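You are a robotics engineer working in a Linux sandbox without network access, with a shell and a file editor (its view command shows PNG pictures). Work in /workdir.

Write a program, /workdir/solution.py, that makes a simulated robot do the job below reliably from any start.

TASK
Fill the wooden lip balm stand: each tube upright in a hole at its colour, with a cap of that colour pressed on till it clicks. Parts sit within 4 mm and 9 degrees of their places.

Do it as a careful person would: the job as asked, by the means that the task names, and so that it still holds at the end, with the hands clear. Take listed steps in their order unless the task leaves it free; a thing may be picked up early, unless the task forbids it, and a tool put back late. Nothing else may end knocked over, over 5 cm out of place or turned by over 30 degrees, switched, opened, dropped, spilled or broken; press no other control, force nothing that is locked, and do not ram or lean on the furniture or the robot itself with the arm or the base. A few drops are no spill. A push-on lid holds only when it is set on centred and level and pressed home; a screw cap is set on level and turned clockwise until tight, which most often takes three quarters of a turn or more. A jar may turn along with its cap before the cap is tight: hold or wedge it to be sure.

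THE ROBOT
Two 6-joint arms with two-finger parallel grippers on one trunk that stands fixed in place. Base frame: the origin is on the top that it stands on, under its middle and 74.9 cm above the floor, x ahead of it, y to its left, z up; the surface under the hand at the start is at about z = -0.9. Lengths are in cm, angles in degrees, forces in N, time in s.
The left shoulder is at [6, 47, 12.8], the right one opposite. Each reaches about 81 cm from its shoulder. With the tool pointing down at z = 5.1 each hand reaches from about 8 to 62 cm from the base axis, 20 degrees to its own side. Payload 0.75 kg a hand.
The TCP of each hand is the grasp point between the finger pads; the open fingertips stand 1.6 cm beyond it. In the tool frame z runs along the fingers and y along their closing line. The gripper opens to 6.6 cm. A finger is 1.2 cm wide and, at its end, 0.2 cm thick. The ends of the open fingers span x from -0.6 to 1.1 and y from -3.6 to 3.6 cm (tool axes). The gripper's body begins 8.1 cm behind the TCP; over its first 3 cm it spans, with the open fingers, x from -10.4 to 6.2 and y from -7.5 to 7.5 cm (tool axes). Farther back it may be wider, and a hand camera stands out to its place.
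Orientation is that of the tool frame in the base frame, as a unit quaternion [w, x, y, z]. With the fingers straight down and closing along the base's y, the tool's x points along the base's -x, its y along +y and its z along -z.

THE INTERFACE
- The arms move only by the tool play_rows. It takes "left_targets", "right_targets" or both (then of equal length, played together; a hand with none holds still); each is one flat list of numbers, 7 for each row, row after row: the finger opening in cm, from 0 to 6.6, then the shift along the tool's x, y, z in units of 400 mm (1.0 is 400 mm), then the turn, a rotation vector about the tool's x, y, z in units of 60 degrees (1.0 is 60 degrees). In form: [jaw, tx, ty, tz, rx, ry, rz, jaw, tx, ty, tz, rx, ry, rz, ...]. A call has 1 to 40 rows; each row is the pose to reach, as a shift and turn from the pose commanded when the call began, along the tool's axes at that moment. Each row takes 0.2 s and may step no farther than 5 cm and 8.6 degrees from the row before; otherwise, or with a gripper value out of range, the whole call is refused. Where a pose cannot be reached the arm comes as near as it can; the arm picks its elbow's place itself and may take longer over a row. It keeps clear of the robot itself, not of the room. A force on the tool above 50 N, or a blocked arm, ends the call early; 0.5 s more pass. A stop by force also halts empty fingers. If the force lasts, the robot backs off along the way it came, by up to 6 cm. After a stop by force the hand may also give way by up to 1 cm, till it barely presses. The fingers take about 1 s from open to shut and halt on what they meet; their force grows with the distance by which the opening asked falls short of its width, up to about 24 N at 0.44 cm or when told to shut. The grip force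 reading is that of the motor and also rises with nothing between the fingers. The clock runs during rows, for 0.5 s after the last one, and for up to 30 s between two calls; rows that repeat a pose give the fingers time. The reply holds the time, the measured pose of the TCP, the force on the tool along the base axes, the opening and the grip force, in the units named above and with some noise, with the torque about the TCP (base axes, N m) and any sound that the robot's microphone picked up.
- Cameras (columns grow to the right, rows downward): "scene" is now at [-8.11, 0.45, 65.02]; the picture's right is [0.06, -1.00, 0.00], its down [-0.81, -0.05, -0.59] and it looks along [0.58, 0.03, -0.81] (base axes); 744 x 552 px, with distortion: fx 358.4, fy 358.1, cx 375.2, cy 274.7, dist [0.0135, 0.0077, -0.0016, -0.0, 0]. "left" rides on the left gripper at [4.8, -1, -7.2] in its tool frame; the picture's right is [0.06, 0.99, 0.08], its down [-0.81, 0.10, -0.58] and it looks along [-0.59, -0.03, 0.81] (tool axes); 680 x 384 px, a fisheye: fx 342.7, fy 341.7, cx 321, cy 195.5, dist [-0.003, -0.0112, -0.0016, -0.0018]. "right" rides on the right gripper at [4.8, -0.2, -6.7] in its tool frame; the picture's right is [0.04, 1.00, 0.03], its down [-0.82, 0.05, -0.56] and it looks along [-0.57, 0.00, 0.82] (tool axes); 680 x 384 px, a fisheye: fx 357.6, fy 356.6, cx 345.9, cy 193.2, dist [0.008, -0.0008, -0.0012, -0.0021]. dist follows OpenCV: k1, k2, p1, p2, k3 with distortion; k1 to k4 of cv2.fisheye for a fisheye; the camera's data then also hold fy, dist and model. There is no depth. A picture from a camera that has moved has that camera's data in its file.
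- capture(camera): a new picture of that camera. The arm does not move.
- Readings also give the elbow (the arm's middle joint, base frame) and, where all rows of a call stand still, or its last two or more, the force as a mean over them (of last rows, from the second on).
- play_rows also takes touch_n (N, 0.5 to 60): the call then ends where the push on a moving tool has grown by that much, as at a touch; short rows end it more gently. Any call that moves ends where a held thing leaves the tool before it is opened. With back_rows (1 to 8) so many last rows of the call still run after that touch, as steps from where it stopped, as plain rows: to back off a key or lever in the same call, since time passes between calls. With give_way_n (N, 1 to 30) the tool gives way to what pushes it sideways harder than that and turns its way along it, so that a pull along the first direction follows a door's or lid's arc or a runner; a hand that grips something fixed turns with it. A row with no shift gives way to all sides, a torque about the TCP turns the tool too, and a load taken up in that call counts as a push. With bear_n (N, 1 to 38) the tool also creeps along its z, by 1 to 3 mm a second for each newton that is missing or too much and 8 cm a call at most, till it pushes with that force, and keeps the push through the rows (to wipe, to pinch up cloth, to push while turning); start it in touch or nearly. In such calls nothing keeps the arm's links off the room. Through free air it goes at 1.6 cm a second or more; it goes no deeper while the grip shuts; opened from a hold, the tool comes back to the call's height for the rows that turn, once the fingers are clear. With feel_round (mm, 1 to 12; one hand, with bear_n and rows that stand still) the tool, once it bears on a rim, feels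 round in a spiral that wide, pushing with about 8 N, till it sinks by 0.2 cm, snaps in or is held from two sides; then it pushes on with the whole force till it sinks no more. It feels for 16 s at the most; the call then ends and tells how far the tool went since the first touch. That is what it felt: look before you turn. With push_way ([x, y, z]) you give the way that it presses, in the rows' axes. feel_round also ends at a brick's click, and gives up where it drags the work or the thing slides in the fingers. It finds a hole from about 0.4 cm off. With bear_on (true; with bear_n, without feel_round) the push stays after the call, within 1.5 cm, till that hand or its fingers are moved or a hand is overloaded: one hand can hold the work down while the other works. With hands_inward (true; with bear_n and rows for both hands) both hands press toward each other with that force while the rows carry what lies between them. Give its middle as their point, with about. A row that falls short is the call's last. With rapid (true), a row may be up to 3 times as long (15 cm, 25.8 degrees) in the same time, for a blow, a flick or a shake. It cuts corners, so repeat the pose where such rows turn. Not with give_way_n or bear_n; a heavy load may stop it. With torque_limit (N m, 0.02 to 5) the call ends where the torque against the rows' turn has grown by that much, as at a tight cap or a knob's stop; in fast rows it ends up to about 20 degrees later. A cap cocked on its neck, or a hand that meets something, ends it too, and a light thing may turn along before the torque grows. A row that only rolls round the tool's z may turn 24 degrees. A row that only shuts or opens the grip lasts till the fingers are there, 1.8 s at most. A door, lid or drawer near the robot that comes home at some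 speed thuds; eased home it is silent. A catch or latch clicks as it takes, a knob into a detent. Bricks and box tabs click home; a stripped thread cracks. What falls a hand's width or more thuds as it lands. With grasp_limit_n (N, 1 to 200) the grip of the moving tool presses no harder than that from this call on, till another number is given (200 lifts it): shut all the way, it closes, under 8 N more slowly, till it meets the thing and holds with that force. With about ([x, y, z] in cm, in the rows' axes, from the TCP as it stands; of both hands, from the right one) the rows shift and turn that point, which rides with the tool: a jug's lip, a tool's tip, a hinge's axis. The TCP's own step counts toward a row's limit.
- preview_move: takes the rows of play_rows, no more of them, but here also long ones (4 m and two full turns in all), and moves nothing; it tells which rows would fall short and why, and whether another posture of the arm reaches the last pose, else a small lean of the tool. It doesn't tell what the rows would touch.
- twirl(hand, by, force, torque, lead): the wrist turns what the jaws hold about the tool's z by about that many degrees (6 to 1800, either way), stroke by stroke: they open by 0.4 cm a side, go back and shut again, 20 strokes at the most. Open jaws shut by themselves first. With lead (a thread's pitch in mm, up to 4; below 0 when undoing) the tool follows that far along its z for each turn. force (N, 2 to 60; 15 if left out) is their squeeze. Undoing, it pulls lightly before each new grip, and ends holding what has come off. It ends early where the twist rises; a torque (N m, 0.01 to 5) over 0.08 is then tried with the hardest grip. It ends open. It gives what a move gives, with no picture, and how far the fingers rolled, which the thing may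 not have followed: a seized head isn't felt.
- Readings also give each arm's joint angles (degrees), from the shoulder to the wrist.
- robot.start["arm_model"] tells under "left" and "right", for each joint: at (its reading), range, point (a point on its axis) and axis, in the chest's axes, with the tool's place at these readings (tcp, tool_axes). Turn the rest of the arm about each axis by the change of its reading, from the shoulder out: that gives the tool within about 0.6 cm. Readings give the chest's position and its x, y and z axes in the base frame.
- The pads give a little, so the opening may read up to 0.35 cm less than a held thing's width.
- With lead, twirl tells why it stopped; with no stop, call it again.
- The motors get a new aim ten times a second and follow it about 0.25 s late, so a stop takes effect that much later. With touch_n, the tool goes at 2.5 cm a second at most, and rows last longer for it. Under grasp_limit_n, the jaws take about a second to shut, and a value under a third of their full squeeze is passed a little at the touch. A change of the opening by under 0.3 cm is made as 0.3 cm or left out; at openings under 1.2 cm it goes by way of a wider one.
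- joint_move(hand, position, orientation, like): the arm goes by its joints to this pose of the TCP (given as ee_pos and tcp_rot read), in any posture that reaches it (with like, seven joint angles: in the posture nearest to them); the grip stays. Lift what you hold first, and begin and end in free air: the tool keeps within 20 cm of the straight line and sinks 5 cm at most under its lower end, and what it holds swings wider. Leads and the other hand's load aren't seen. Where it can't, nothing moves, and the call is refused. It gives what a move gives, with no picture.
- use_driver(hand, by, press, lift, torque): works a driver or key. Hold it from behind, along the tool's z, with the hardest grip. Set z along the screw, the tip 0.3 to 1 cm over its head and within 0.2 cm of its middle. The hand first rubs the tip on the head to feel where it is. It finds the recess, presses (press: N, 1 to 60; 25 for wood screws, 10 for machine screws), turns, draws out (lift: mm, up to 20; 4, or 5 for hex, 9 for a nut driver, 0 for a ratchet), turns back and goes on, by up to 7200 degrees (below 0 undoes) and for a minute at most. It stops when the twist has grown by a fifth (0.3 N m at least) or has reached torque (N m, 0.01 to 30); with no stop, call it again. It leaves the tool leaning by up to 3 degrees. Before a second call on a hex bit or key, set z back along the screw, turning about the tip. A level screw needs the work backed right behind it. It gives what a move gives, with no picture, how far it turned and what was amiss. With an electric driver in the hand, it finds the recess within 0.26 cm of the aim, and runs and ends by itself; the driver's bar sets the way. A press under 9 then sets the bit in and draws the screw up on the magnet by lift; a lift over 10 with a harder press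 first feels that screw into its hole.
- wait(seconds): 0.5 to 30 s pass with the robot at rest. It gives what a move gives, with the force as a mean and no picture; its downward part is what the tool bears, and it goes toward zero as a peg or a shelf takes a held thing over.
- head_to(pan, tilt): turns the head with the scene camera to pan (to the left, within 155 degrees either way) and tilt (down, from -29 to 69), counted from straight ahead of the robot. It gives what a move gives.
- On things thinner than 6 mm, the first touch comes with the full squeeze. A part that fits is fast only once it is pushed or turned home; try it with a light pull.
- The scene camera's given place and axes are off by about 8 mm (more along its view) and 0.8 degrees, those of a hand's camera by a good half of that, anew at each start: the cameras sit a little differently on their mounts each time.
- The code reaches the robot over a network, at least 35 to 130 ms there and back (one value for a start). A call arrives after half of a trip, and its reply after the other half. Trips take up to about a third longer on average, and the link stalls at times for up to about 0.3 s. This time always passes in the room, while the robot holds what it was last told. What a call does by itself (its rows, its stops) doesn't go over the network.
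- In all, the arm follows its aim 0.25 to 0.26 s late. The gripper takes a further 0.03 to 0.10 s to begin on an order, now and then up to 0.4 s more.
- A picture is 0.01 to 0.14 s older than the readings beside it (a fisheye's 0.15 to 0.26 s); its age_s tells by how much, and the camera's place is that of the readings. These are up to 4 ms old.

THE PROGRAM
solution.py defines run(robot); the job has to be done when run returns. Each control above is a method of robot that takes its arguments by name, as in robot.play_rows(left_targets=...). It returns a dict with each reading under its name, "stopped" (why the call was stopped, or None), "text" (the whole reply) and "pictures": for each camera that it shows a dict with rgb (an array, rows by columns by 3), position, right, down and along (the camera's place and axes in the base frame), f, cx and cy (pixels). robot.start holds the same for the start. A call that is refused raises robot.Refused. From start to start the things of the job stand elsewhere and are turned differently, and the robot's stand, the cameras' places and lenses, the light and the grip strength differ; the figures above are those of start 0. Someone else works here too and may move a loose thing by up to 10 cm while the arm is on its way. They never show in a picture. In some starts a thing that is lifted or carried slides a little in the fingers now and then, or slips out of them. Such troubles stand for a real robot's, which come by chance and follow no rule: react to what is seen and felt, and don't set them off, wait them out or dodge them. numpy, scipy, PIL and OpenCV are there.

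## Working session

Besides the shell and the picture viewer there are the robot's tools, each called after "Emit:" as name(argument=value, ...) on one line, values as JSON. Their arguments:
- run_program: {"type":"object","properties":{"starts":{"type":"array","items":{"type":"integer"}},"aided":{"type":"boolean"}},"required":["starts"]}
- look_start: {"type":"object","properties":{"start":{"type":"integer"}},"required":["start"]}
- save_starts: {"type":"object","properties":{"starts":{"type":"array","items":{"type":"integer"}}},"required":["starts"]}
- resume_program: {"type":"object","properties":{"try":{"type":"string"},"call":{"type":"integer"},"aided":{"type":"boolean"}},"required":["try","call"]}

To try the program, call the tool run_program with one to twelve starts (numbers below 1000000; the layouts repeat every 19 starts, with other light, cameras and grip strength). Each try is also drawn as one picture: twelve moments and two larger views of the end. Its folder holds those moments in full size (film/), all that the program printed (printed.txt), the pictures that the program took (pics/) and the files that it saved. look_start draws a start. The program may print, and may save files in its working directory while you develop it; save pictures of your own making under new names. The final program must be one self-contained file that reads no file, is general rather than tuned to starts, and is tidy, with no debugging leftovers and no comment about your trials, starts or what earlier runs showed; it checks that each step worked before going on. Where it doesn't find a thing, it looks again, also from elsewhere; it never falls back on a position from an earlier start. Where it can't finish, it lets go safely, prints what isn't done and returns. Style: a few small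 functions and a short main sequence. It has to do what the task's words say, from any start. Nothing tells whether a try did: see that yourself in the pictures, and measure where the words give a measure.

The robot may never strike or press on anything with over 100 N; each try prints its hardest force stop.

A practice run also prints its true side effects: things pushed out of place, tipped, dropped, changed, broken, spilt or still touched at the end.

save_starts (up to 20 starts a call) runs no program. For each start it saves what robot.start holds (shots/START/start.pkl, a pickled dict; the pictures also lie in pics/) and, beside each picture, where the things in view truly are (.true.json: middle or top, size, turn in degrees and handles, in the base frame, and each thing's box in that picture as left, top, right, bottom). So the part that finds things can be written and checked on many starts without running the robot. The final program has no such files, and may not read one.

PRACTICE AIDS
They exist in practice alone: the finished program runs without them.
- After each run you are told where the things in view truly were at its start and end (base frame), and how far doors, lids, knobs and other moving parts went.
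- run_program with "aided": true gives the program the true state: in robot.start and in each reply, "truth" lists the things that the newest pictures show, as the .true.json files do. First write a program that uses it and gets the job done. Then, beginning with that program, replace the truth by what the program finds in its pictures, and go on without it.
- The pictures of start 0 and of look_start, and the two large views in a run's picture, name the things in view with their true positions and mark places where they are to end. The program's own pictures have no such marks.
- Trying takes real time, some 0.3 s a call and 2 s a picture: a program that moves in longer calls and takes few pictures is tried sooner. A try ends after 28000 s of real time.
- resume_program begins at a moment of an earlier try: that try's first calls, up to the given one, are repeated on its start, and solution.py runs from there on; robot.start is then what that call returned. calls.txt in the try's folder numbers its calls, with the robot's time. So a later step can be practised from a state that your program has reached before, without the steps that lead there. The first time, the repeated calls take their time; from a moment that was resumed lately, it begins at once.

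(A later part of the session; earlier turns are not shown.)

```bash
cd /workdir && ls && ls dev src && wc -l src/*.py && cat src/a_geometry.py src/b_view.py
```

```text
dev
pics
runs
shots
solution.py
src
start0
v
dev:
b1.py
b2.py
col.py
core.py
data.py
dump.py
e1.py
e10.py
e11.py
e12.py
e2.py
e3.py
e4.py
e5.py
e6.py
e7.py
e8.py
e9.py
ed.py
f1.py
f2.py
f3.py
g1.py
g2.py
k1.py
k2.py
lib0.py
mont.py
pic.py
q1.py
q2.py
q3.py
rec.py
recog.pkl
rows.py
src_v1
src_v2
src_v3
sum.py
t1.py
t10.py
t11.py
t12.py
t13.py
t14.py
t15.py
t16.py
t17.py
t18.py
t19.py
t2.py
t20.py
t21.py
t22.py
t23.py
t24.py
t25.py
t26.py
t27.py
t28.py
t29.py
t3.py
t30.py
t31.py
t32.py
t33.py
t34.py
t35.py
t4.py
t5.py
t6.py
t7.py
t8.py
t9.py
views.py
vis0.py
wrap.py

src:
a_geometry.py
b_view.py
c_stand.py
d_hand.py
e_parts.py
f_find.py
g_plan.py
h_job.py
  113 src/a_geometry.py
  153 src/b_view.py
  102 src/c_stand.py
  250 src/d_hand.py
   95 src/e_parts.py
  130 src/f_find.py
  160 src/g_plan.py
  375 src/h_job.py
 1378 total
"""Fill the lip balm stand: the left hand sets the tubes, the right hand presses the caps on.

Lengths are in cm and angles in degrees. Poses are 4 x 4 matrices in the base frame.
"""
import re
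import time
from collections import namedtuple
from contextlib import suppress
from functools import cache
from itertools import product

import cv2
import numpy as np
from scipy import ndimage
from scipy.spatial.distance import cdist
from scipy.spatial.transform import Rotation

UP = np.array([0.0, 0.0, 1.0])
HEADINGS = range(-180, 180, 15)
LEVEL_WAYS = np.array([[np.cos(heading), np.sin(heading), 0] for heading in np.radians(HEADINGS)])

# Hues as directions in the plane of log(red / green) and log(blue / green).
HUES = {"rose": 22, "violet": 70, "lime": -133, "mango": -60}

# The kit's proportions. Its actual size is measured on the stand.
PITCH, STAND_HEIGHT, HOLE_RADIUS = 4.6, 3.2, 0.82
LABEL_HALF_WIDTH, LABEL_SPANS = 1.82, ((-5.05, -3.51), (-1.01, 1.115))
LENGTH, RADIUS = {"tube": 6.27, "cap": 1.8, "hole": 2.04}, {"tube": 0.755, "cap": 0.83}
NECK_LENGTH, NECK_RADIUS, BALM_RADIUS, WRAP_SPAN, CAP_BEVEL = 1.3, 0.66, 0.534, (1.475, 5.47), 0.05
HOLES = np.array([[(row - 0.5) * PITCH, (1.5 - column) * PITCH, 0] for column in range(4) for row in range(2)])
# The stand, the tray, the work board, the table and the leaflet in the stand's frame, each by two opposite corners.
BLOCKS = np.array([[[-5.2, -10.2, -3.2], [4.8, 10.2, 0]], [[-5.6, 15.1, -3.2], [4.8, 34.5, -1.65]],
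                   [[-11.2, -40, -4.1], [21.2, 40, -3.2]], [[-60, -60, -9], [60, 60, -4.1]], [[21.5, -18, -4.1], [30, 18, 22]]])
# How far a part goes into or over its seat.
OVERLAP = {"tube": 2.04, "cap": 1.28}

# The middle of the fingertips in the tool frame.
TIP = np.array([0.25, 0.0, 1.6])


# ---------------------------------------------------------------- geometry

def unit(v):
    return v / (np.linalg.norm(v, axis=-1, keepdims=True) + 1e-12)


def turn(vector):
    return Rotation.from_rotvec(vector, degrees=True).as_matrix()


def norm(v):
    return np.linalg.norm(v, axis=-1)


def frame(axes, origin):
    pose = np.eye(4)
    pose[:3, :3], pose[:3, 3] = axes, origin
    return pose


def apply(pose, points):
    return np.asarray(points) @ pose[:3, :3].T + pose[:3, 3]


def local(pose, points):
    return (np.asarray(points) - pose[:3, 3]) @ pose[:3, :3]


def nudge(pose, step):
    """The pose shifted by step[:3] and turned about its origin by step[3:]."""
    return frame(turn(step[3:]) @ pose[:3, :3], pose[:3, 3] + step[:3])


def gap(start, goal):
    """The step that nudges start onto goal."""
    spin = Rotation.from_matrix(goal[:3, :3] @ start[:3, :3].T).as_rotvec(degrees=True)
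    return np.r_[goal[:3, 3] - start[:3, 3], spin]


def shifted(pose, shift):
    return frame(pose[:3, :3], pose[:3, 3] + shift)


def tool_axes(heading, lean):
    """Fingers that point down, leaning toward the heading, and close on a level line."""
    return turn(heading * UP) @ turn([0, 180 - lean, 0])


def axes_along(axis):
    """Axes whose z is this axis and whose y is level."""
    return turn(heading_of(axis) * UP) @ turn([0, tilt_of(axis), 0])


def tilt_of(v):
    return np.degrees(np.arctan2(norm(v[:2]), v[2]))


def heading_of(v):
    return np.degrees(np.arctan2(v[1], v[0]))


def grid(xs, ys, zs):
    return np.stack(np.meshgrid(xs, ys, zs, indexing="ij"), axis=-1).squeeze().astype(float)


def cloud(xs, ys, zs):
    return grid(xs, ys, zs).reshape(-1, 3)


def wrap(angle):
    return (angle + 180) % 360 - 180


# ---------------------------------------------------------------- pictures

# Points on a thing's edges, each edge's direction, and what lies inside and outside of it.
# Seen from the camera, an edge runs anticlockwise round its inside.
Outline = namedtuple("Outline", "points along inside outside")


def edge(points, along, inside, outside):
    count = len(points)
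    return Outline(points, np.broadcast_to(along, (count, 3)), np.full(count, inside), np.full(count, outside))


def line(start, end, count, inside, outside):
    start, end = np.asarray(start, float), np.asarray(end, float)
    shares = np.linspace(0, 1, count + 2)[1:-1, None]
    return edge(start + shares * (end - start), unit(end - start), inside, outside)


def arc(centre, axis, first, radius, angles, inside, outside):
    angles = np.radians(angles)[:, None]
    spokes = np.cos(angles) * first + np.sin(angles) * np.cross(axis, first)
    return edge(centre + radius * spokes, np.cross(axis, spokes), inside, outside)


def join(outlines):
    return Outline(*map(np.concatenate, zip(*outlines)))


def placed(pose, outline):
    return outline._replace(points=apply(pose, outline.points), along=outline.along @ pose[:3, :3].T)


def white_of(rgb):
    """The colour that white has in a camera: that of its bright, nearly grey pixels."""
    pixels = cv2.blur(rgb.astype(np.float32), (3, 3)).reshape(-1, 3) + 4
    tint = np.linalg.norm(np.log(pixels[:, ::2] / pixels[:, 1:2]), axis=1)
    grey = pixels[(tint < 0.27) & (pixels.max(1) < 255)]
    white = np.median(grey[grey.mean(1) > np.percentile(grey.mean(1), 80)], axis=0)
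    return white / white.mean()


class View:
    """A picture with its lens, its camera's pose and its colours."""

    def __init__(self, picture, white):
        self.rgb = picture["rgb"]
        axes = np.column_stack([picture["right"], picture["down"], picture["along"]])
        self.pose = frame(Rotation.from_matrix(axes).as_matrix(), picture["position"])
        self.focus, self.centre = [picture["f"], picture["fy"]], [picture["cx"], picture["cy"]]
        self.dist, self.fisheye = np.array(picture["dist"], float), picture["model"] == "fisheye"
        smooth = (cv2.GaussianBlur(self.rgb.astype(np.float32), (0, 0), 0.8) + 4) / white
        red, blue = np.log(smooth[..., 0] / smooth[..., 1]), np.log(smooth[..., 2] / smooth[..., 1])
        hue, chroma, value = np.degrees(np.arctan2(blue, red)), np.hypot(red, blue), smooth.max(2)
        lit, self.light = value > 45, np.log(value)
        self.masks = {"beside white": value > 5, "lit": lit, "finger": value < 80, "white": lit & (chroma < 0.4), "grey": chroma < 0.4,
                      "wood": lit & (chroma > 0.13) & (abs(hue - HUES["mango"]) < 30), "hole": abs(hue - HUES["mango"]) < 45}
        self.strengths = {"hole": -0.4 * self.light, "finger": -0.6 * self.light}
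        for name, at in HUES.items():
            self.masks[name + " part"] = (value > 18) & (chroma > 0.22) & (abs(wrap(hue - at)) < 34)
            self.masks["beside " + name + " part"] = np.float16(2.5 - 1.5 * self.masks[name + " part"])
            self.masks[name] = lit & (chroma > 0.24) & (abs(wrap(hue - at)) < 24)
            self.strengths[name] = chroma * np.cos(np.radians(hue - at))
        self.tones = np.dstack([red, blue, 0.7 * self.light])
        self.hidden = np.zeros(value.shape, np.float32)

    @property
    def eye(self):
        return self.pose[:3, 3]

    def project(self, points, pose=None):
        seen = local(self.pose if pose is None else pose, points)
        off_axis = np.hypot(seen[..., 0], seen[..., 1]) + 1e-9
        angle = np.minimum(np.arctan2(off_axis, seen[..., 2]), 1.3)
        bent, terms = (angle, self.dist) if self.fisheye else (np.tan(angle), self.dist[:2])
        bent = bent * np.polyval([*terms[::-1], 1], bent ** 2)
        return seen[..., :2] * (bent / off_axis)[..., None] * self.focus + self.centre

    @staticmethod
    def sample(image, pixels):
        pixels = np.asarray(pixels, np.float32)
        grid = pixels if pixels.ndim == 3 else pixels[None]
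        values = cv2.remap(np.asarray(image, np.float32), grid, None, cv2.INTER_LINEAR)
        return values if pixels.ndim == 3 else values[0]

    def cover(self, bodies):
        """The pixels that some small convex bodies cover."""
        mask = np.zeros_like(self.hidden)
        for corners in bodies:
            if unit(corners.mean(0) - self.eye) @ self.pose[:3, 2] > 0.3:
                cv2.fillConvexPoly(mask, cv2.convexHull(self.project(corners).round().astype(np.int32)), 1)
        return mask

    def hide(self, bodies):
        self.hidden = self.hidden + self.cover(bodies)
        return self

    def normals(self, outline, pose):
        along = self.project(outline.points + 0.01 * outline.along, pose) - self.project(outline.points, pose)
        return unit(along[:, ::-1] * [-1, 1])

    def find_edges(self, outline, pose, reach):
        """The picture's edges within reach pixels of an outline: places, normals and which were found."""
        pixels, normals = self.project(outline.points, pose), self.normals(outline, pose)
        steps = np.arange(-reach - 3, reach + 3.1, 0.5)
        probes = pixels[:, None] + steps[:, None] * normals[:, None]
        score = np.ones((len(pixels), len(steps) - 12))
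        for name in set(outline.inside):
            own = outline.inside == name
            tones = self.sample(self.strengths.get(name, self.tones), probes[own])
            drop = tones[:, 3:-9] - tones[:, 9:-3]
            score[own] *= drop if name in self.strengths else np.linalg.norm(drop, axis=2)
            score[own] *= self.sample(self.masks[name], probes[own])[:, :-12]
        for name in set(outline.outside):
            own = outline.outside == name
            score[own] *= self.sample(self.masks[name], probes[own])[:, 11:-1]
        best = (score * (1 - 0.5 * (steps[6:-6] / reach) ** 2)).argmax(1)
        each = np.arange(len(pixels))
        found = (score[each, best] > 0.12) & (best > 0) & (best < score.shape[1] - 1)
        colours = self.sample(self.rgb, probes)[each[:, None], best[:, None] + np.arange(1, 12)]
        rise = np.einsum("nkc,nc->nk", np.diff(colours, axis=1), colours[:, -1] - colours[:, 0]).clip(1e-3) ** 2
        offset = steps[best + 6] + rise @ (np.arange(10) - 4.5) / 2 / rise.sum(1)
        places = pixels + offset[:, None] * normals
        return places, normals, found & (self.sample(self.hidden, places + normals) == 0)


Fit = namedtuple("Fit", "values covariance matched")


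def fit_edges(views, model, prior, covariance, reaches, start=None):
    """Lay model(view, values) = (outline, camera pose) onto the edges in the views, narrowing the search."""
    firmness, values = np.linalg.inv(covariance), np.array(prior if start is None else start, float)
    for reach in reaches:
        targets, normals, found = map(np.concatenate, zip(*[view.find_edges(*model(view, values), reach) for view in views]))

        def misses(trial):
            shapes = [model(view, trial) for view in views]
            pixels = np.vstack([view.project(outline.points, pose) for view, (outline, pose) in zip(views, shapes)])
            return ((pixels - targets) * normals).sum(1)

        miss, step = misses(values), np.zeros(len(values))
        slopes = np.column_stack([(misses(values + small) - miss) / 1e-5 for small in 1e-5 * np.eye(len(values))])
        for scale in np.geomspace(reach, 0.6 + reach / 6, 8):
            trusted = slopes.T * found / (1 + ((miss + slopes @ step) / scale) ** 2) ** 2 / (1 + reach / 5) ** 2
            information = trusted @ slopes + firmness
            step = -np.linalg.solve(information, trusted @ miss + firmness @ (values - prior))
        values = values + step
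    return Fit(values, np.linalg.inv(information), (found & (abs(misses(values)) < 1.2)).reshape(len(views), -1))


def spread(*deviations):
    return np.diag(np.square(np.hstack(deviations)))
```

```bash
cd /workdir && cat src/c_stand.py src/d_hand.py
```

```text
# ---------------------------------------------------------------- the stand

ENOUGH_EDGES = 40


def stand_pose(place):
    """The pose, with its scale, of a stand at place = (x, y, height of its top, turn, size)."""
    return frame(turn(place[3] * UP) * place[4], place[:3])


def label_corners(hole):
    (near, far), middle = LABEL_SPANS[hole % 2], HOLES[hole, 1]
    return np.array([[x, middle + side * LABEL_HALF_WIDTH, 0] for x, side in ((near, -1), (far, -1), (far, 1), (near, 1))])


def stand_outline(colours):
    edges = []
    for hole, colour in enumerate(colours):
        corners = label_corners(hole)
        edges += [line(corners[k - 1], corners[k], 5 if k % 2 else 9, colour, "wood") for k in range(4)]
        edges.append(arc(HOLES[hole], UP, [1, 0, 0], HOLE_RADIUS, np.arange(0, 360, 20), "hole", "wood"))
    return join(edges)


def search_stand(view, height):
    """The rough place of the stand in a picture, by its pattern of wood, labels and holes."""
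    area, patch = grid(np.arange(8, 56, 0.25), np.arange(-32, 32, 0.25), 0), grid(*[np.arange(-12, 12.1, 0.25)] * 2, 0)
    labels = view.masks["rose"] + view.masks["violet"] + view.masks["lime"]
    plan = view.sample(np.dstack([view.masks["wood"], labels]), view.project(area + height * UP))
    trials = []
    for heading in range(-45, 46, 3):
        x, y = np.moveaxis(patch @ turn(heading * UP), 2, 0)[:2]
        body = (abs(x + 0.2) < 5) & (abs(y) < 10.2)
        label = (abs(y) < 2 * PITCH) & (abs(y % PITCH - PITCH / 2) < LABEL_HALF_WIDTH)
        label &= np.any([(near < x) & (x < far) for near, far in LABEL_SPANS], axis=0)
        rim = (abs(x + 0.2) < 6.5) & (abs(y) < 13) & (x > -5) & ~body
        pattern = np.dstack([(body & ~label) * 1.0 - rim, 3.0 * label - body - rim]).astype(np.float32)
        score = cv2.matchTemplate(plan, pattern, cv2.TM_CCORR)
        corner = area[np.unravel_index(score.argmax(), score.shape)]
        trials.append((score.max(), corner[0] + 12, corner[1] + 12, height, heading, 1))
    return np.array(max(trials)[1:])


def read_labels(view, place):
    """The colour of each hole."""
    inner = np.array([0.5 * label_corners(hole) + 0.5 * label_corners(hole).mean(0) for hole in range(8)])
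    pixels = view.project(apply(stand_pose(place), inner))
    votes = [view.sample(view.masks[name] * view.strengths[name], pixels).mean(1) for name in HUES]
    return [list(HUES)[best] for best in np.argmax(votes, axis=0)]


class Stand:
    """The stand's place, the colours of its holes, and the parts that have been set into it."""

    def __init__(self, view):
        self.place, self.parts = search_stand(view, STAND_HEIGHT + 0.3), {}
        self.colours = read_labels(view, self.place)
        self.outline = stand_outline(self.colours)

    def locate(self, view, size_doubt=1e-4):
        """Find the stand anew, for its board lies loose on the table. Gives the number of edge points seen."""
        view.hide(hull(part, 0.15) for part in self.parts.values())
        fits = [fit_edges([view], lambda _, place: (placed(stand_pose(place), self.outline), view.pose),
                          rough, spread(1, 1, 1e-3, 3, size_doubt), (5, 3, 2))
                for rough in (self.place, np.r_[search_stand(view, self.place[2])[:4], self.size])]
        fit = max(fits, key=lambda fit: fit.matched.sum())
        if fit.matched.sum() >= ENOUGH_EDGES:
            motion, self.place = stand_pose(fit.values) @ np.linalg.inv(stand_pose(self.place)), fit.values
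            self.parts = {key: part._replace(pose=motion @ part.pose) for key, part in self.parts.items()}
        return fit.matched.sum()

    @property
    def size(self):
        return self.place[4]

    def point(self, points):
        return apply(stand_pose(self.place), points)

    def within(self, points):
        return apply(np.linalg.inv(stand_pose(self.place)), points)

    def tiles(self, block):
        """The corners of a block's pieces, which are so small that a fisheye hardly bends their edges."""
        corners = cloud(range(5), range(10), 0)[:, None] + cloud((0, 1), (0, 1), (0, 1))
        return self.point(block[0] + corners * np.ptp(block, axis=0) / [5, 10, 1])

    def holds(self, point):
        """Whether a point lies in one of the parts that have been set."""
        return any(norm(spine(part, np.linspace(0, 0.9, 8)) - point).min() < 0.8 for part in self.parts.values())

    def ground(self, points):
        """The height of the surface under each point."""
        points = self.within(points)[..., None, :2]
        inside = ((BLOCKS[:, 0, :2] < points) & (points < BLOCKS[:, 1, :2])).all(-1)
        return self.place[2] + self.size * np.where(inside, BLOCKS[:, 1, 2], -9).max(-1)

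    def distances(self, points):
        """How far each point is from each block."""
        beyond = abs(self.within(points)[..., None, :] - BLOCKS.mean(1)) - np.ptp(BLOCKS, axis=1) / 2
        return norm(beyond.clip(0)) + beyond.max(-1).clip(None, 0)


# ---------------------------------------------------------------- the hands

# How far each joint trails its command (degrees), and how stiffly it is held (N m / rad).
PLAY = np.array([0.25, 0.55, 0.45, 0.08, 0.1, 0])
STIFFNESS = np.array([120, 255, 220, 150, 150, 100])
WIDE, AJAR, NARROW = 6.6, 3.2, 2.3


def finger_outline(opening):
    """The edges of the wide open fingers' ends in the tool frame."""
    edges = []
    for side in (-1, 1):
        corners = np.array([[1.25, 1.07, -3], [0.5, 0.16, 0], [0.5, 0, 0], [-0.5, 0, 0], [-1.5, 0.185, -4]])
        corners = (corners + [0, opening / 2, 0]) * [1, side, 1] + TIP
        for first, count in ((0, 14), (2, 8), (3, 20)):
            edges.append(line(*corners[first:first + 2][::side], count, "finger", "lit"))
    return join(edges)


def finger_corners(opening, side):
    """The corners of a finger in the tool frame: four at its tip and four near its root."""
    return TIP + np.array([[x * half, side * (opening / 2 + y), -back] for back, half, ys in
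                           ((0, 0.5, (0, 0.16)), (6, 2.0, (0.28, 2.2))) for x in (-1, 1) for y in ys])


class Arm:
    """An arm's geometry. Its angles are those of waist, shoulder, elbow and the wrist's roll, bend and spin."""

    def __init__(self, start, side):
        model, chest = start["arm_model"][side], frame(np.transpose(start["chest axes"]), start["chest position"])
        joints = apply(chest, [model["point"][1], model["point"][3], model["point"][5], model["tcp"]])
        self.shoulder, (self.upper, self.fore, self.tool) = joints[0], norm(np.diff(joints, axis=0))

    @staticmethod
    def axes(waist, shoulder=0, elbow=0, roll=0, bend=0, spin=0):
        arm, wrist = Rotation.from_euler("ZYZ", [[waist, shoulder + elbow, 0], [roll, bend, spin]], degrees=True).as_matrix()
        return arm @ wrist

    def angles(self, pose):
        span = apply(pose, -self.tool * UP) - self.shoulder
        links, reach = np.array([self.upper, self.fore]), norm(span)
        corners = np.degrees(np.arccos(np.clip((links ** 2 + reach ** 2 - links[::-1] ** 2) / (2 * links * reach), -1, 0.999)))
        arm = [heading_of(span), np.degrees(np.arccos(span[2] / reach)) - corners[0], corners.sum()]
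        return np.r_[arm, Rotation.from_matrix(self.axes(*arm).T @ pose[:3, :3]).as_euler("ZYZ", degrees=True)]

    def slopes(self, pose):
        """The tool's step for a degree of each joint."""
        angles = self.angles(pose)
        upper, fore = self.axes(*angles[:2]), self.axes(*angles[:4])
        elbow, wrist = self.shoulder + self.upper * upper[:, 2], apply(pose, -self.tool * UP)
        hinges = np.array([UP, upper[:, 1], upper[:, 1], fore[:, 2], fore[:, 1], pose[:3, 2]])
        levers = pose[:3, 3] - [self.shoulder, self.shoulder, elbow, wrist, wrist, wrist]
        return np.hstack([np.radians(np.cross(hinges, levers)), hinges]).T

    def strain(self, pose):
        """How awkward a pose is: 0 at ease, over 1 out of reach."""
        low, high = np.array([[-150, -45, 34, -135, 15, -165], [150, 75, 148, 135, 120, 165]])
        shares = (2 * self.angles(pose) - low - high) / (high - low)
        return (0.9 * shares ** 8 + 0.1 * shares ** 2).max()

    def path(self, start, goal, pace):
        """Poses along a straight line, turning the way that the joints can follow."""
        first, last, step = self.angles(start), self.angles(goal), gap(start, goal)
        count = int(max(norm(step[:3]) / pace, norm(step[3:]) / 6)) + 1
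        while True:
            poses = [frame(self.axes(*first + share * (last - first)), start[:3, 3] + share * step[:3])
                     for share in np.linspace(0, 1, count + 1)]
            if max(norm(gap(a, b)[3:]) for a, b in zip(poses, poses[1:])) < 6.2:
                return poses[1:]
            count += 1 + count // 8


class Mishap(Exception):
    """A step did not work."""


class Hand:
    """A gripper whose pose errors are learnt, in a Kalman filter, from its pictures of the stand."""

    def __init__(self, robot, side, stand):
        self.robot, self.side, self.stand, self.state = robot, side, stand, robot.start
        self.arm, self.sign = Arm(robot.start, side), 1 if side == "left" else -1
        self.aim, self.slack, self.jaw, self.clicked = self.read(), np.zeros(6), WIDE, False
        self.white = white_of(robot.start["pictures"][side]["rgb"])
        self.mount = self.told_mount = np.linalg.inv(self.read()) @ View(robot.start["pictures"][side], self.white).pose
        # Errors of the base pose, the joint zeros and the camera's turn, and the size of the kit.
        self.errors = np.r_[np.zeros(15), stand.size]
        self.doubt = spread(1.5, 1.5, 1.5, 0.4, 0.4, 1, 1.5, 1, 1, 4, 3, 3, 0.4, 0.4, 0.4, 0.03)
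        self.unexplained = np.zeros(6)

    def reading(self, name):
        return np.array(self.state[f"{self.side}_{name}"])

    def read(self):
        return frame(Rotation.from_quat(np.roll(self.reading("tcp_rot"), -1)).as_matrix(), self.reading("ee_pos"))

    def effects(self, pose):
        """How each error moves the tool at this pose."""
        return np.hstack([np.eye(6), self.arm.slopes(pose), np.vstack([np.zeros((3, 3)), pose[:3, :3]]), np.zeros((6, 1))])

    def error(self, pose):
        return self.effects(pose) @ self.errors + self.unexplained

    def pose(self):
        return nudge(self.read(), self.error(self.read()))

    def as_read(self, pose):
        return nudge(pose, -self.error(nudge(pose, -self.error(pose))))

    def fingers(self):
        return [apply(self.pose(), finger_corners(self.reading("opening"), side)) for side in (-1, 1)]

    def capture(self):
        """A picture of the arm at rest; pictures lag behind the readings."""
        time.sleep(0.3)
        return View(self.robot.capture(camera=self.side)["pictures"][self.side], self.white)

    def find_mount(self):
        """Find where the camera sits on the gripper, by its picture of the open fingers."""
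        outline = finger_outline(WIDE)
        fit = fit_edges([self.capture()], lambda _, step: (outline, nudge(self.told_mount, step)),
                        np.zeros(6), spread(0.4, 0.3, 0.5, 0.35, 0.35, 0.35), (40, 25, 12, 6, 3, 3))
        self.mount = nudge(self.told_mount, fit.values)
        return fit.matched.mean() > 0.6

    def look(self, search=False):
        """A picture with the camera's true pose; what it shows of the stand refines the errors."""
        view, stand = self.capture(), self.stand
        read = view.pose @ np.linalg.inv(self.told_mount)
        effects = np.vstack([self.effects(read), np.eye(16)[15]])
        start = expected = effects @ self.errors
        doubt = effects @ self.doubt @ effects.T + spread(0.08, 0.08, 0.08, 0.2, 0.2, 0.2, 1e-4)
        if search:
            view.pose = nudge(read, expected[:6]) @ self.mount
            seen = np.r_[search_stand(view, stand.place[2])[:4], stand.size]
            tool = stand_pose(stand.place) @ np.linalg.inv(stand_pose(seen)) @ nudge(read, expected[:6])
            start = np.r_[gap(read, tool), expected[6]]

        def model(_, values):
            return placed(stand_pose(np.r_[stand.place[:4], values[6]]), stand.outline), nudge(read, values[:6]) @ self.mount

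        fit = fit_edges([view], model, expected, doubt, (20, 12, 7, 4, 3) if search else (10, 6, 3, 2), start)
        view.stand_edges, self.unexplained = fit.matched.sum(), np.zeros(6)
        if view.stand_edges >= ENOUGH_EDGES:
            gain = self.doubt @ effects.T @ np.linalg.inv(doubt)
            self.errors = self.errors + gain @ (fit.values - expected)
            self.doubt = self.doubt - gain @ (doubt - fit.covariance) @ gain.T
            self.doubt[:6, :6] += spread(0.03, 0.03, 0.03, 0.04, 0.04, 0.04)
            stand.place[4], self.unexplained = self.errors[15], (fit.values - effects @ self.errors)[:6]
        view.pose = nudge(read, self.error(read)) @ self.mount
        return view.hide(self.fingers())

    def play(self, aims):
        """Run the readings through these aims, one a row, leading each moving joint by its play."""
        origin, rows = nudge(self.aim, self.arm.slopes(self.aim) @ self.slack), []
        angles = [self.arm.angles(aim) for aim in [self.aim] * 3 + aims]
        for self.aim, earlier, now in zip(aims, angles, angles[3:]):
            self.slack = np.clip(6 * (now - earlier), -PLAY, PLAY)
            shift, spin = gap(origin, nudge(self.aim, self.arm.slopes(self.aim) @ self.slack)).reshape(2, 3) @ origin[:3, :3]
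            rows += [self.jaw, *(shift / 40).tolist(), *(spin / 60).tolist()]
        try:
            self.state = self.robot.play_rows(**{f"{self.side}_targets": rows})
        except self.robot.Refused as refusal:
            self.aim, self.slack = origin, np.zeros(6)
            raise Mishap(refusal) from None
        self.clicked |= bool(re.search("heard:.*(snap|click)", self.state["text"]))
        if self.state["stopped"]:
            self.aim = self.read()
            raise Mishap(self.state["stopped"])

    def move(self, *poses, pace=3.0):
        """Go through free air along straight lines, and come to rest gently."""
        aims = [self.aim]
        for pose in poses:
            aims += self.arm.path(aims[-1], self.as_read(pose), pace)
        aims[-1:] = [nudge(aims[-1], share * gap(aims[-1], aims[-2])) for share in (0.3, 0, 0, 0, 0)]
        for first in range(1, len(aims), 40):
            self.play(aims[first:first + 40])
        self.aim = self.read()
        if norm(gap(self.aim, aims[-1])[:3]) > 2:
            raise Mishap("the arm falls short")

    def aloft(self, pose):
        return shifted(pose, max(self.stand.place[2] + 12 - pose[2, 3], 0) * UP)

    def travel(self, pose, opening=None):
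        """Rise clear of everything, only then set the fingers, cross over and come down to a pose."""
        if opening not in (None, self.jaw):
            self.move(self.aloft(self.pose()))
            self.grip(opening)
        self.move(self.aloft(self.pose()), self.aloft(pose), pose)

    def steering(self, pose, point):
        """The steps of the tool, and the moves of a point of it, for a degree of shoulder, roll and bend."""
        slopes = self.arm.slopes(self.as_read(pose))[:, [1, 3, 4]]
        return slopes, slopes[:3].T + np.cross(np.radians(slopes[3:].T), pose[:3, :3] @ point)

    def above(self, pose, height, point=TIP):
        """The pose from which lowering a point of the tool by this height ends in the given pose."""
        slopes, moves = self.steering(pose, point)
        axes = turn(slopes[3:] @ np.linalg.solve(moves.T, height * UP)) @ pose[:3, :3]
        return frame(axes, apply(pose, point) + height * UP - axes @ point)

    def steer(self, point, goal, within):
        """Turn those of shoulder, roll and bend that are farther off than within, to take a point of the tool to a goal.

        Joints stick and then jump, so the fewer of them move, the straighter the tool goes.
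        """
        slopes, moves = self.steering(self.pose(), point)
        turns = np.linalg.solve(moves.T, goal - apply(self.pose(), point))
        turns *= abs(turns) * norm(moves) > within
        if turns.any():
            self.play([nudge(self.aim, slopes @ np.clip(0.85 * turns, -2, 2))])
        return turns.any()

    def line_up(self, point, goal):
        """Trim the wrist until the shoulder alone can lower a point of the tool onto a goal."""
        for within in np.linspace(0.03, 0.07, 20):
            if not self.steer(point, goal, [np.inf, within, within]):
                break

    def lower(self, point, goal, step):
        """Ease a point of the tool down to a goal, or until it touches something. Gives the height that is left."""
        free = self.reading("contact_force")[2]
        for _ in range(40):
            height, lag = apply(self.pose(), point)[2] - goal[2], self.read()[2, 3] - self.aim[2, 3]
            if height < 0.1 or lag > 1.4 or (lag > 0.1 and self.reading("contact_force")[2] - free > 4):
                break
            self.steer(point, goal + max(height - step, 0) * UP, [0, 0.12, 0.12])
        return height

    def push(self, start, force):
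        """Lead the aim beyond a pose in touch so that the soft joints press straight down with this force."""
        slopes = self.arm.slopes(start)
        torques = -force * np.degrees(slopes[2]) / 100
        aims = self.arm.path(self.aim, nudge(start, slopes @ np.degrees(torques / STIFFNESS)), 0.5)
        self.play(aims + aims[-1:])

    def relax(self):
        self.push(self.read(), 0)

    def holds(self):
        return self.jaw == 0 and self.reading("opening") > 0.8

    def grip(self, opening):
        self.jaw = opening
        self.play([self.aim] * 3)
        return self.reading("opening")
```

```bash
cd /workdir && cat src/e_parts.py src/f_find.py
```

```text
# ---------------------------------------------------------------- tubes and caps

# A part's pose has its origin in the middle of its top and its z up its axis.
# Its kind is "tube", "cap" or "hole"; a sunk tube has its foot hidden in a hole.
Part = namedtuple("Part", "kind colour pose size sunk", defaults=[True])


def spine(part, shares):
    """Points on a part's axis, from its top (0) to its foot (1)."""
    return apply(part.pose, np.multiply.outer(shares, -LENGTH[part.kind] * part.size * UP))


def middle(part):
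    return spine(part, 0.5)


def centred(part, axes, point):
    return part._replace(pose=frame(axes, point + axes[:, 2] * LENGTH[part.kind] * part.size / 2))


def ring(part, share, radius):
    return arc(spine(part, share), part.pose[:3, 2], part.pose[:3, 0], radius * part.size, np.arange(0, 360, 20), "", "").points


def hull(part, margin):
    spare = margin / LENGTH[part.kind]
    return np.vstack([ring(part, share, RADIUS[part.kind] + margin) for share in (-spare, 1 + spare)])


def flanks(eye, radius, top, bottom, count, inside):
    """The two sides of an upright cylinder between two depths."""
    half_angle, edges = np.degrees(np.arccos(radius / max(norm(eye[:2]), 1.5 * radius))), []
    for side in (-1, 1):
        rib = turn((heading_of(eye) + side * half_angle) * UP)[:, 0] * radius
        edges.append(line(*[rib - bottom * UP, rib - top * UP][::side], count, inside, "beside " + inside))
    return join(edges)


def rim(eye, radius, depth, inside, upper, near=True, count=13):
    """The near or far half of an upright cylinder's upper or lower rim."""
    facing = unit(eye * [1, 1, 0]) * (1 if near else -1)
    return arc(-depth * UP, -UP if upper == near else UP, facing, radius, np.linspace(-70, 70, count), inside, "beside " + inside)


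def part_outline(part, eye):
    pose = frame(part.pose[:3, :3] * part.size, part.pose[:3, 3])
    eye, colour, length = local(part.pose, eye) / part.size, part.colour + " part", LENGTH[part.kind]
    if part.kind == "hole":
        return placed(pose, arc(0, UP, [1, 0, 0], HOLE_RADIUS, np.arange(0, 360, 12), "hole", "wood"))
    if part.kind == "cap":
        radius = RADIUS["cap"]
        return placed(pose, join([rim(eye, radius - CAP_BEVEL, 0, colour, upper=True, near=eye[2] < 0),
                                  flanks(eye, radius, CAP_BEVEL, length, 12, colour),
                                  rim(eye, radius, length, colour, upper=False, near=eye[2] > -length)]))
    radius, (top, bottom) = RADIUS["tube"], WRAP_SPAN
    edges = [arc(0, UP, [1, 0, 0], BALM_RADIUS, np.arange(0, 360, 18), colour, "grey") if unit(eye)[2] > 0.2 else
             rim(eye, NECK_RADIUS, 0, "white", upper=True, near=eye[2] < 0, count=20),
             flanks(eye, NECK_RADIUS, 0.15, NECK_LENGTH - 0.2, 9, "white"),
             rim(eye, radius, top, colour, upper=True), flanks(eye, radius, top, 4, 10, colour)]
    if not part.sunk:
        edges += [flanks(eye, radius, 4, bottom, 6, colour), rim(eye, radius, bottom, colour, upper=False),
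                  flanks(eye, radius, bottom, length, 4, "white"), rim(eye, radius, length, "white", upper=False, near=eye[2] > -length)]
    return placed(pose, join(edges))


# A part as found, and for each view the share of its outline that is confirmed; the evidence sums this up over the views.
Match = namedtuple("Match", "part shown share evidence")


def judge(part, views, matched):
    """White edges may have white behind them, so only the coloured ones count against a part where they are missing."""
    outlines = [part_outline(part, view.eye) for view in views]
    due = matched | [(outline.inside != "white") & (view.sample(view.hidden == 0, view.project(outline.points)) == 1)
                     for view, outline in zip(views, outlines)]
    return Match(part, matched.mean(1), matched.sum() / (due.sum() + 5), 2 * matched.sum() - due.sum())


def fit_parts(views, parts, doubts, reaches, drift=0.05):
    """Match parts to the views. The doubts are those of each one's place and tilt; all cameras but the first may drift."""
    count = len(parts)

    def moved(values):
        return [centred(part, turn(step[3:]) @ part.pose[:3, :3], middle(part) + step[:3])
                for part, step in zip(parts, values[:6 * count].reshape(-1, 6))]

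    def model(view, values):
        camera = shifted(view.pose, np.r_[0, 0, 0, values[6 * count:]].reshape(-1, 3)[views.index(view)])
        return join([part_outline(part, camera[:3, 3]) for part in moved(values)]), camera

    covariance = spread(*[np.repeat(doubt, 3) for doubt in doubts], np.full(3 * len(views) - 3, drift))
    fit = fit_edges(views, model, np.zeros(len(covariance)), covariance, reaches)
    ends = np.cumsum([len(part_outline(part, views[0].eye).points) for part in parts])
    return [judge(part, views, matched) for part, matched in zip(moved(fit.values), np.split(fit.matched, ends[:-1], axis=1))]


# ---------------------------------------------------------------- finding loose parts

def loose_colour(view, stand, colour):
    """The pixels of a colour that belong neither to the stand nor to what is set in it."""
    tiles, strength = stand.tiles(BLOCKS[0]), view.strengths[colour]
    top = view.cover(tiles[:, 1::2])
    labels = view.cover(stand.point(label_corners(hole)) for hole in range(8) if stand.colours[hole] == colour)
    known = view.cover(tiles) - top + view.cover(hull(part, 0.15) for part in stand.parts.values())
    known = cv2.dilate(known, None) + view.hidden

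    def usual(values, area):
        values = values[(area > 0) & (known == 0)]
        return np.median(values) if values.size else 0

    # A part's flanks are darker than its label, and mango is stronger than wood.
    known += cv2.dilate(labels, None, iterations=2) * (view.light > usual(view.light, labels) - 0.3)
    if colour == "mango":
        known += top * (strength < usual(strength, top) + 0.25) + view.cover(stand.point(HOLES[:, None] + LEVEL_WAYS))
    mask = np.float32(view.masks[colour + " part"] & (known == 0))
    return np.where(top > 0, cv2.morphologyEx(mask, cv2.MORPH_OPEN, None), mask)


def spot_parts(views, stand):
    """The loose parts in some pictures, roughly: standing tubes as such, and every other patch of colour as a cap."""
    tops = stand.point(grid(np.arange(-21, 20.5, 0.25), np.arange(-50, 50, 0.25), 3.45))
    middles = {"tube": tops - LENGTH["tube"] / 2 * UP, "cap": np.dstack([tops[..., :2], stand.ground(tops) + 0.85])}
    first, lows = views[0], [view.project(middles["cap"]) for view in views]
    facing = unit((first.eye - tops) * [1, 1, 0]) * RADIUS["tube"]
    balm, (neck, *wraps) = first.project(tops), [first.project(tops + facing - depth * UP) for depth in (0.7, 2.2, 3.3, 4.4)]
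    necks = View.sample(first.masks["white"], neck) * (View.sample(first.light, neck) > View.sample(first.light, wraps[0]))

    def smooth(plan, width):
        return cv2.GaussianBlur(plan, (0, 0), width)

    def tube_score(masks):
        wrap_share = np.mean([smooth(View.sample(masks[0], pixels), 1) for pixels in wraps], axis=0)
        return smooth(wrap_share ** 2 * View.sample(masks[0], balm) * necks, 1.3)

    def cap_score(masks):
        plan = sum(map(View.sample, masks, lows))
        return smooth(plan, 2.6) - cv2.blur(plan, (33, 33)) - 0.22

    parts = []
    for colour in HUES:
        masks = [loose_colour(view, stand, colour) for view in views]
        for kind, rate in (("tube", tube_score), ("cap", cap_score)):
            for _ in range(5):
                score = rate(masks)
                if score.max() < 0.17:
                    break
                parts.append(centred(Part(kind, colour, None, stand.size), np.eye(3), middles[kind].reshape(-1, 3)[score.argmax()]))
                TRACE("spot", parts[-1], score.max())
                masks = [mask * (1 - view.cover([hull(parts[-1], 0.5)])) for mask, view in zip(masks, views)]
    return parts


def search_part(views, part, shifts):
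    """The evidence for a part at the best of these shifts, and the part shifted there."""
    evidence = 0
    for view in views:
        outline = part_outline(part, view.eye)
        pixels, normals = view.project(shifts[:, None] + outline.points), view.normals(outline, view.pose)
        for name in set(outline.inside):
            own = outline.inside == name
            inner, outer = pixels[:, own] - 3 * normals[own], pixels[:, own] + 3 * normals[own]
            contrast = norm(view.sample(view.tones, inner) - view.sample(view.tones, outer))
            votes = view.sample(view.masks[name], inner) * np.minimum(contrast / 0.3, 1) - 0.45
            evidence = evidence + (votes * (view.sample(view.hidden, inner) == 0)).sum(1)
    return evidence.max(), part._replace(pose=shifted(part.pose, shifts[evidence.argmax()]))


def likeliest(views, parts, shifts):
    return [part for _, part in sorted((search_part(views, part, shifts) for part in parts), key=lambda found: -found[0])]


def find_lump(views, rough, stand):
    """The middle and the long axis of the lump of a colour that all views agree on near a rough part."""
    steps = np.arange(-4.5, 4.6, 0.25)
    points = grid(steps, steps, steps + 1) + middle(rough)
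    solid = points[..., 2] > stand.ground(points)
    for view in views:
        sure, maybe = [cv2.morphologyEx(mask, cv2.MORPH_CLOSE, np.ones((7, 7))) for mask in
                       (loose_colour(view, stand, rough.colour), view.masks[rough.colour + " part"] + view.hidden)]
        pixels = view.project(points).reshape(len(steps), -1, 2)
        solid = solid * view.sample(np.maximum(sure, 0.55 * (maybe > 0)), pixels).reshape(solid.shape)
    density = ndimage.gaussian_filter(solid, 1.6)
    peak = (density * np.exp(-(norm(points - middle(rough)) / 7) ** 2)).argmax()
    if density.flat[peak] < 0.2:
        raise Mishap("the part is gone")
    lumps = ndimage.label(density > 0.55 * density.flat[peak])[0]
    lump = points[lumps == lumps.flat[peak]]
    return points.reshape(-1, 3)[peak], lump.mean(0), np.linalg.eigh(np.cov(lump.T))[1][:, 2]


def mouth_evidence(cap, view):
    """How much a view speaks for a cap's being this way round: its open end is darker inside than at the lip."""
    cap = fit_parts([view], [cap], [(0.15, 2)], (5, 3))[0].part
    eye, steps = unit(view.eye - middle(cap)) @ cap.pose[:3, :3], np.linspace(-0.75, 0.75, 21)
    disc = cloud(steps, steps, 0)
    pixels = view.project(disc @ cap.pose[:3, :3].T + spine(cap, float(eye[2] < 0)))
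    light, own = view.sample(view.light, pixels), view.sample(view.masks[cap.colour + " part"], pixels) > 0.9
    lip, inside = light[own & (norm(disc) < 0.72) & (disc @ eye < 0)], light[own & (norm(disc) < 0.5)]
    if abs(eye[2]) < 0.3 or min(len(lip), len(inside)) < 10:
        return 0
    return (0.3 * np.sign(eye[2]) - eye[2]) * (np.percentile(lip, 92) - np.percentile(inside, 15) - 0.32)


def screened(view, stand, point):
    """The view without what the stand, its parts and the tray hide near a point."""
    bodies = [*stand.tiles(BLOCKS[0]), *stand.tiles(BLOCKS[1]), *[hull(part, 0.1) for part in stand.parts.values()]]
    nearer = [body for body in bodies if norm((body.mean(0) - view.eye)[:2]) < norm((point - view.eye)[:2]) - 1]
    return view.hide(body for body in nearer if body[:, 2].max() > point[2])


def recognise(views, rough, stand):
    """The part that close views from several sides show near a rough one, in whatever posture."""
    peak, centre, axis = find_lump(views, rough, stand)
    tube, cap = rough._replace(kind="tube", sunk=False), rough._replace(kind="cap")
    guesses = [rough, centred(tube._replace(sunk=True), np.eye(3), centre)]
    guesses += [centred(tube, axes_along(way), centre + slide * way) for way in (axis, -axis) for slide in (-0.4, 0.35, 1.1)]
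    guesses += [centred(cap, axes_along(way), peak) for way in [UP] + [turn(h * UP)[:, 0] for h in range(0, 180, 30)]]
    matches = [fit_parts(views, [guess], [(0.5, 15)], (14, 9, 6, 4, 3), drift=0.12)[0] for guess in guesses]
    part, _, share, _ = max(matches, key=lambda match: -np.inf if stand.holds(middle(match.part)) else match.evidence)
    TRACE("recognise", part.kind, part.colour, stand.within(middle(part)), round(tilt_of(part.pose[:3, 2])), round(share, 2))
    if share < 0.55 or stand.holds(middle(part)):
        raise Mishap("the part cannot be made out")
    way = -1 if part.kind == "cap" and sum(mouth_evidence(part, view) for view in views) < 0 else 1
    return centred(part, axes_along(way * part.pose[:3, 2]), middle(part))
```

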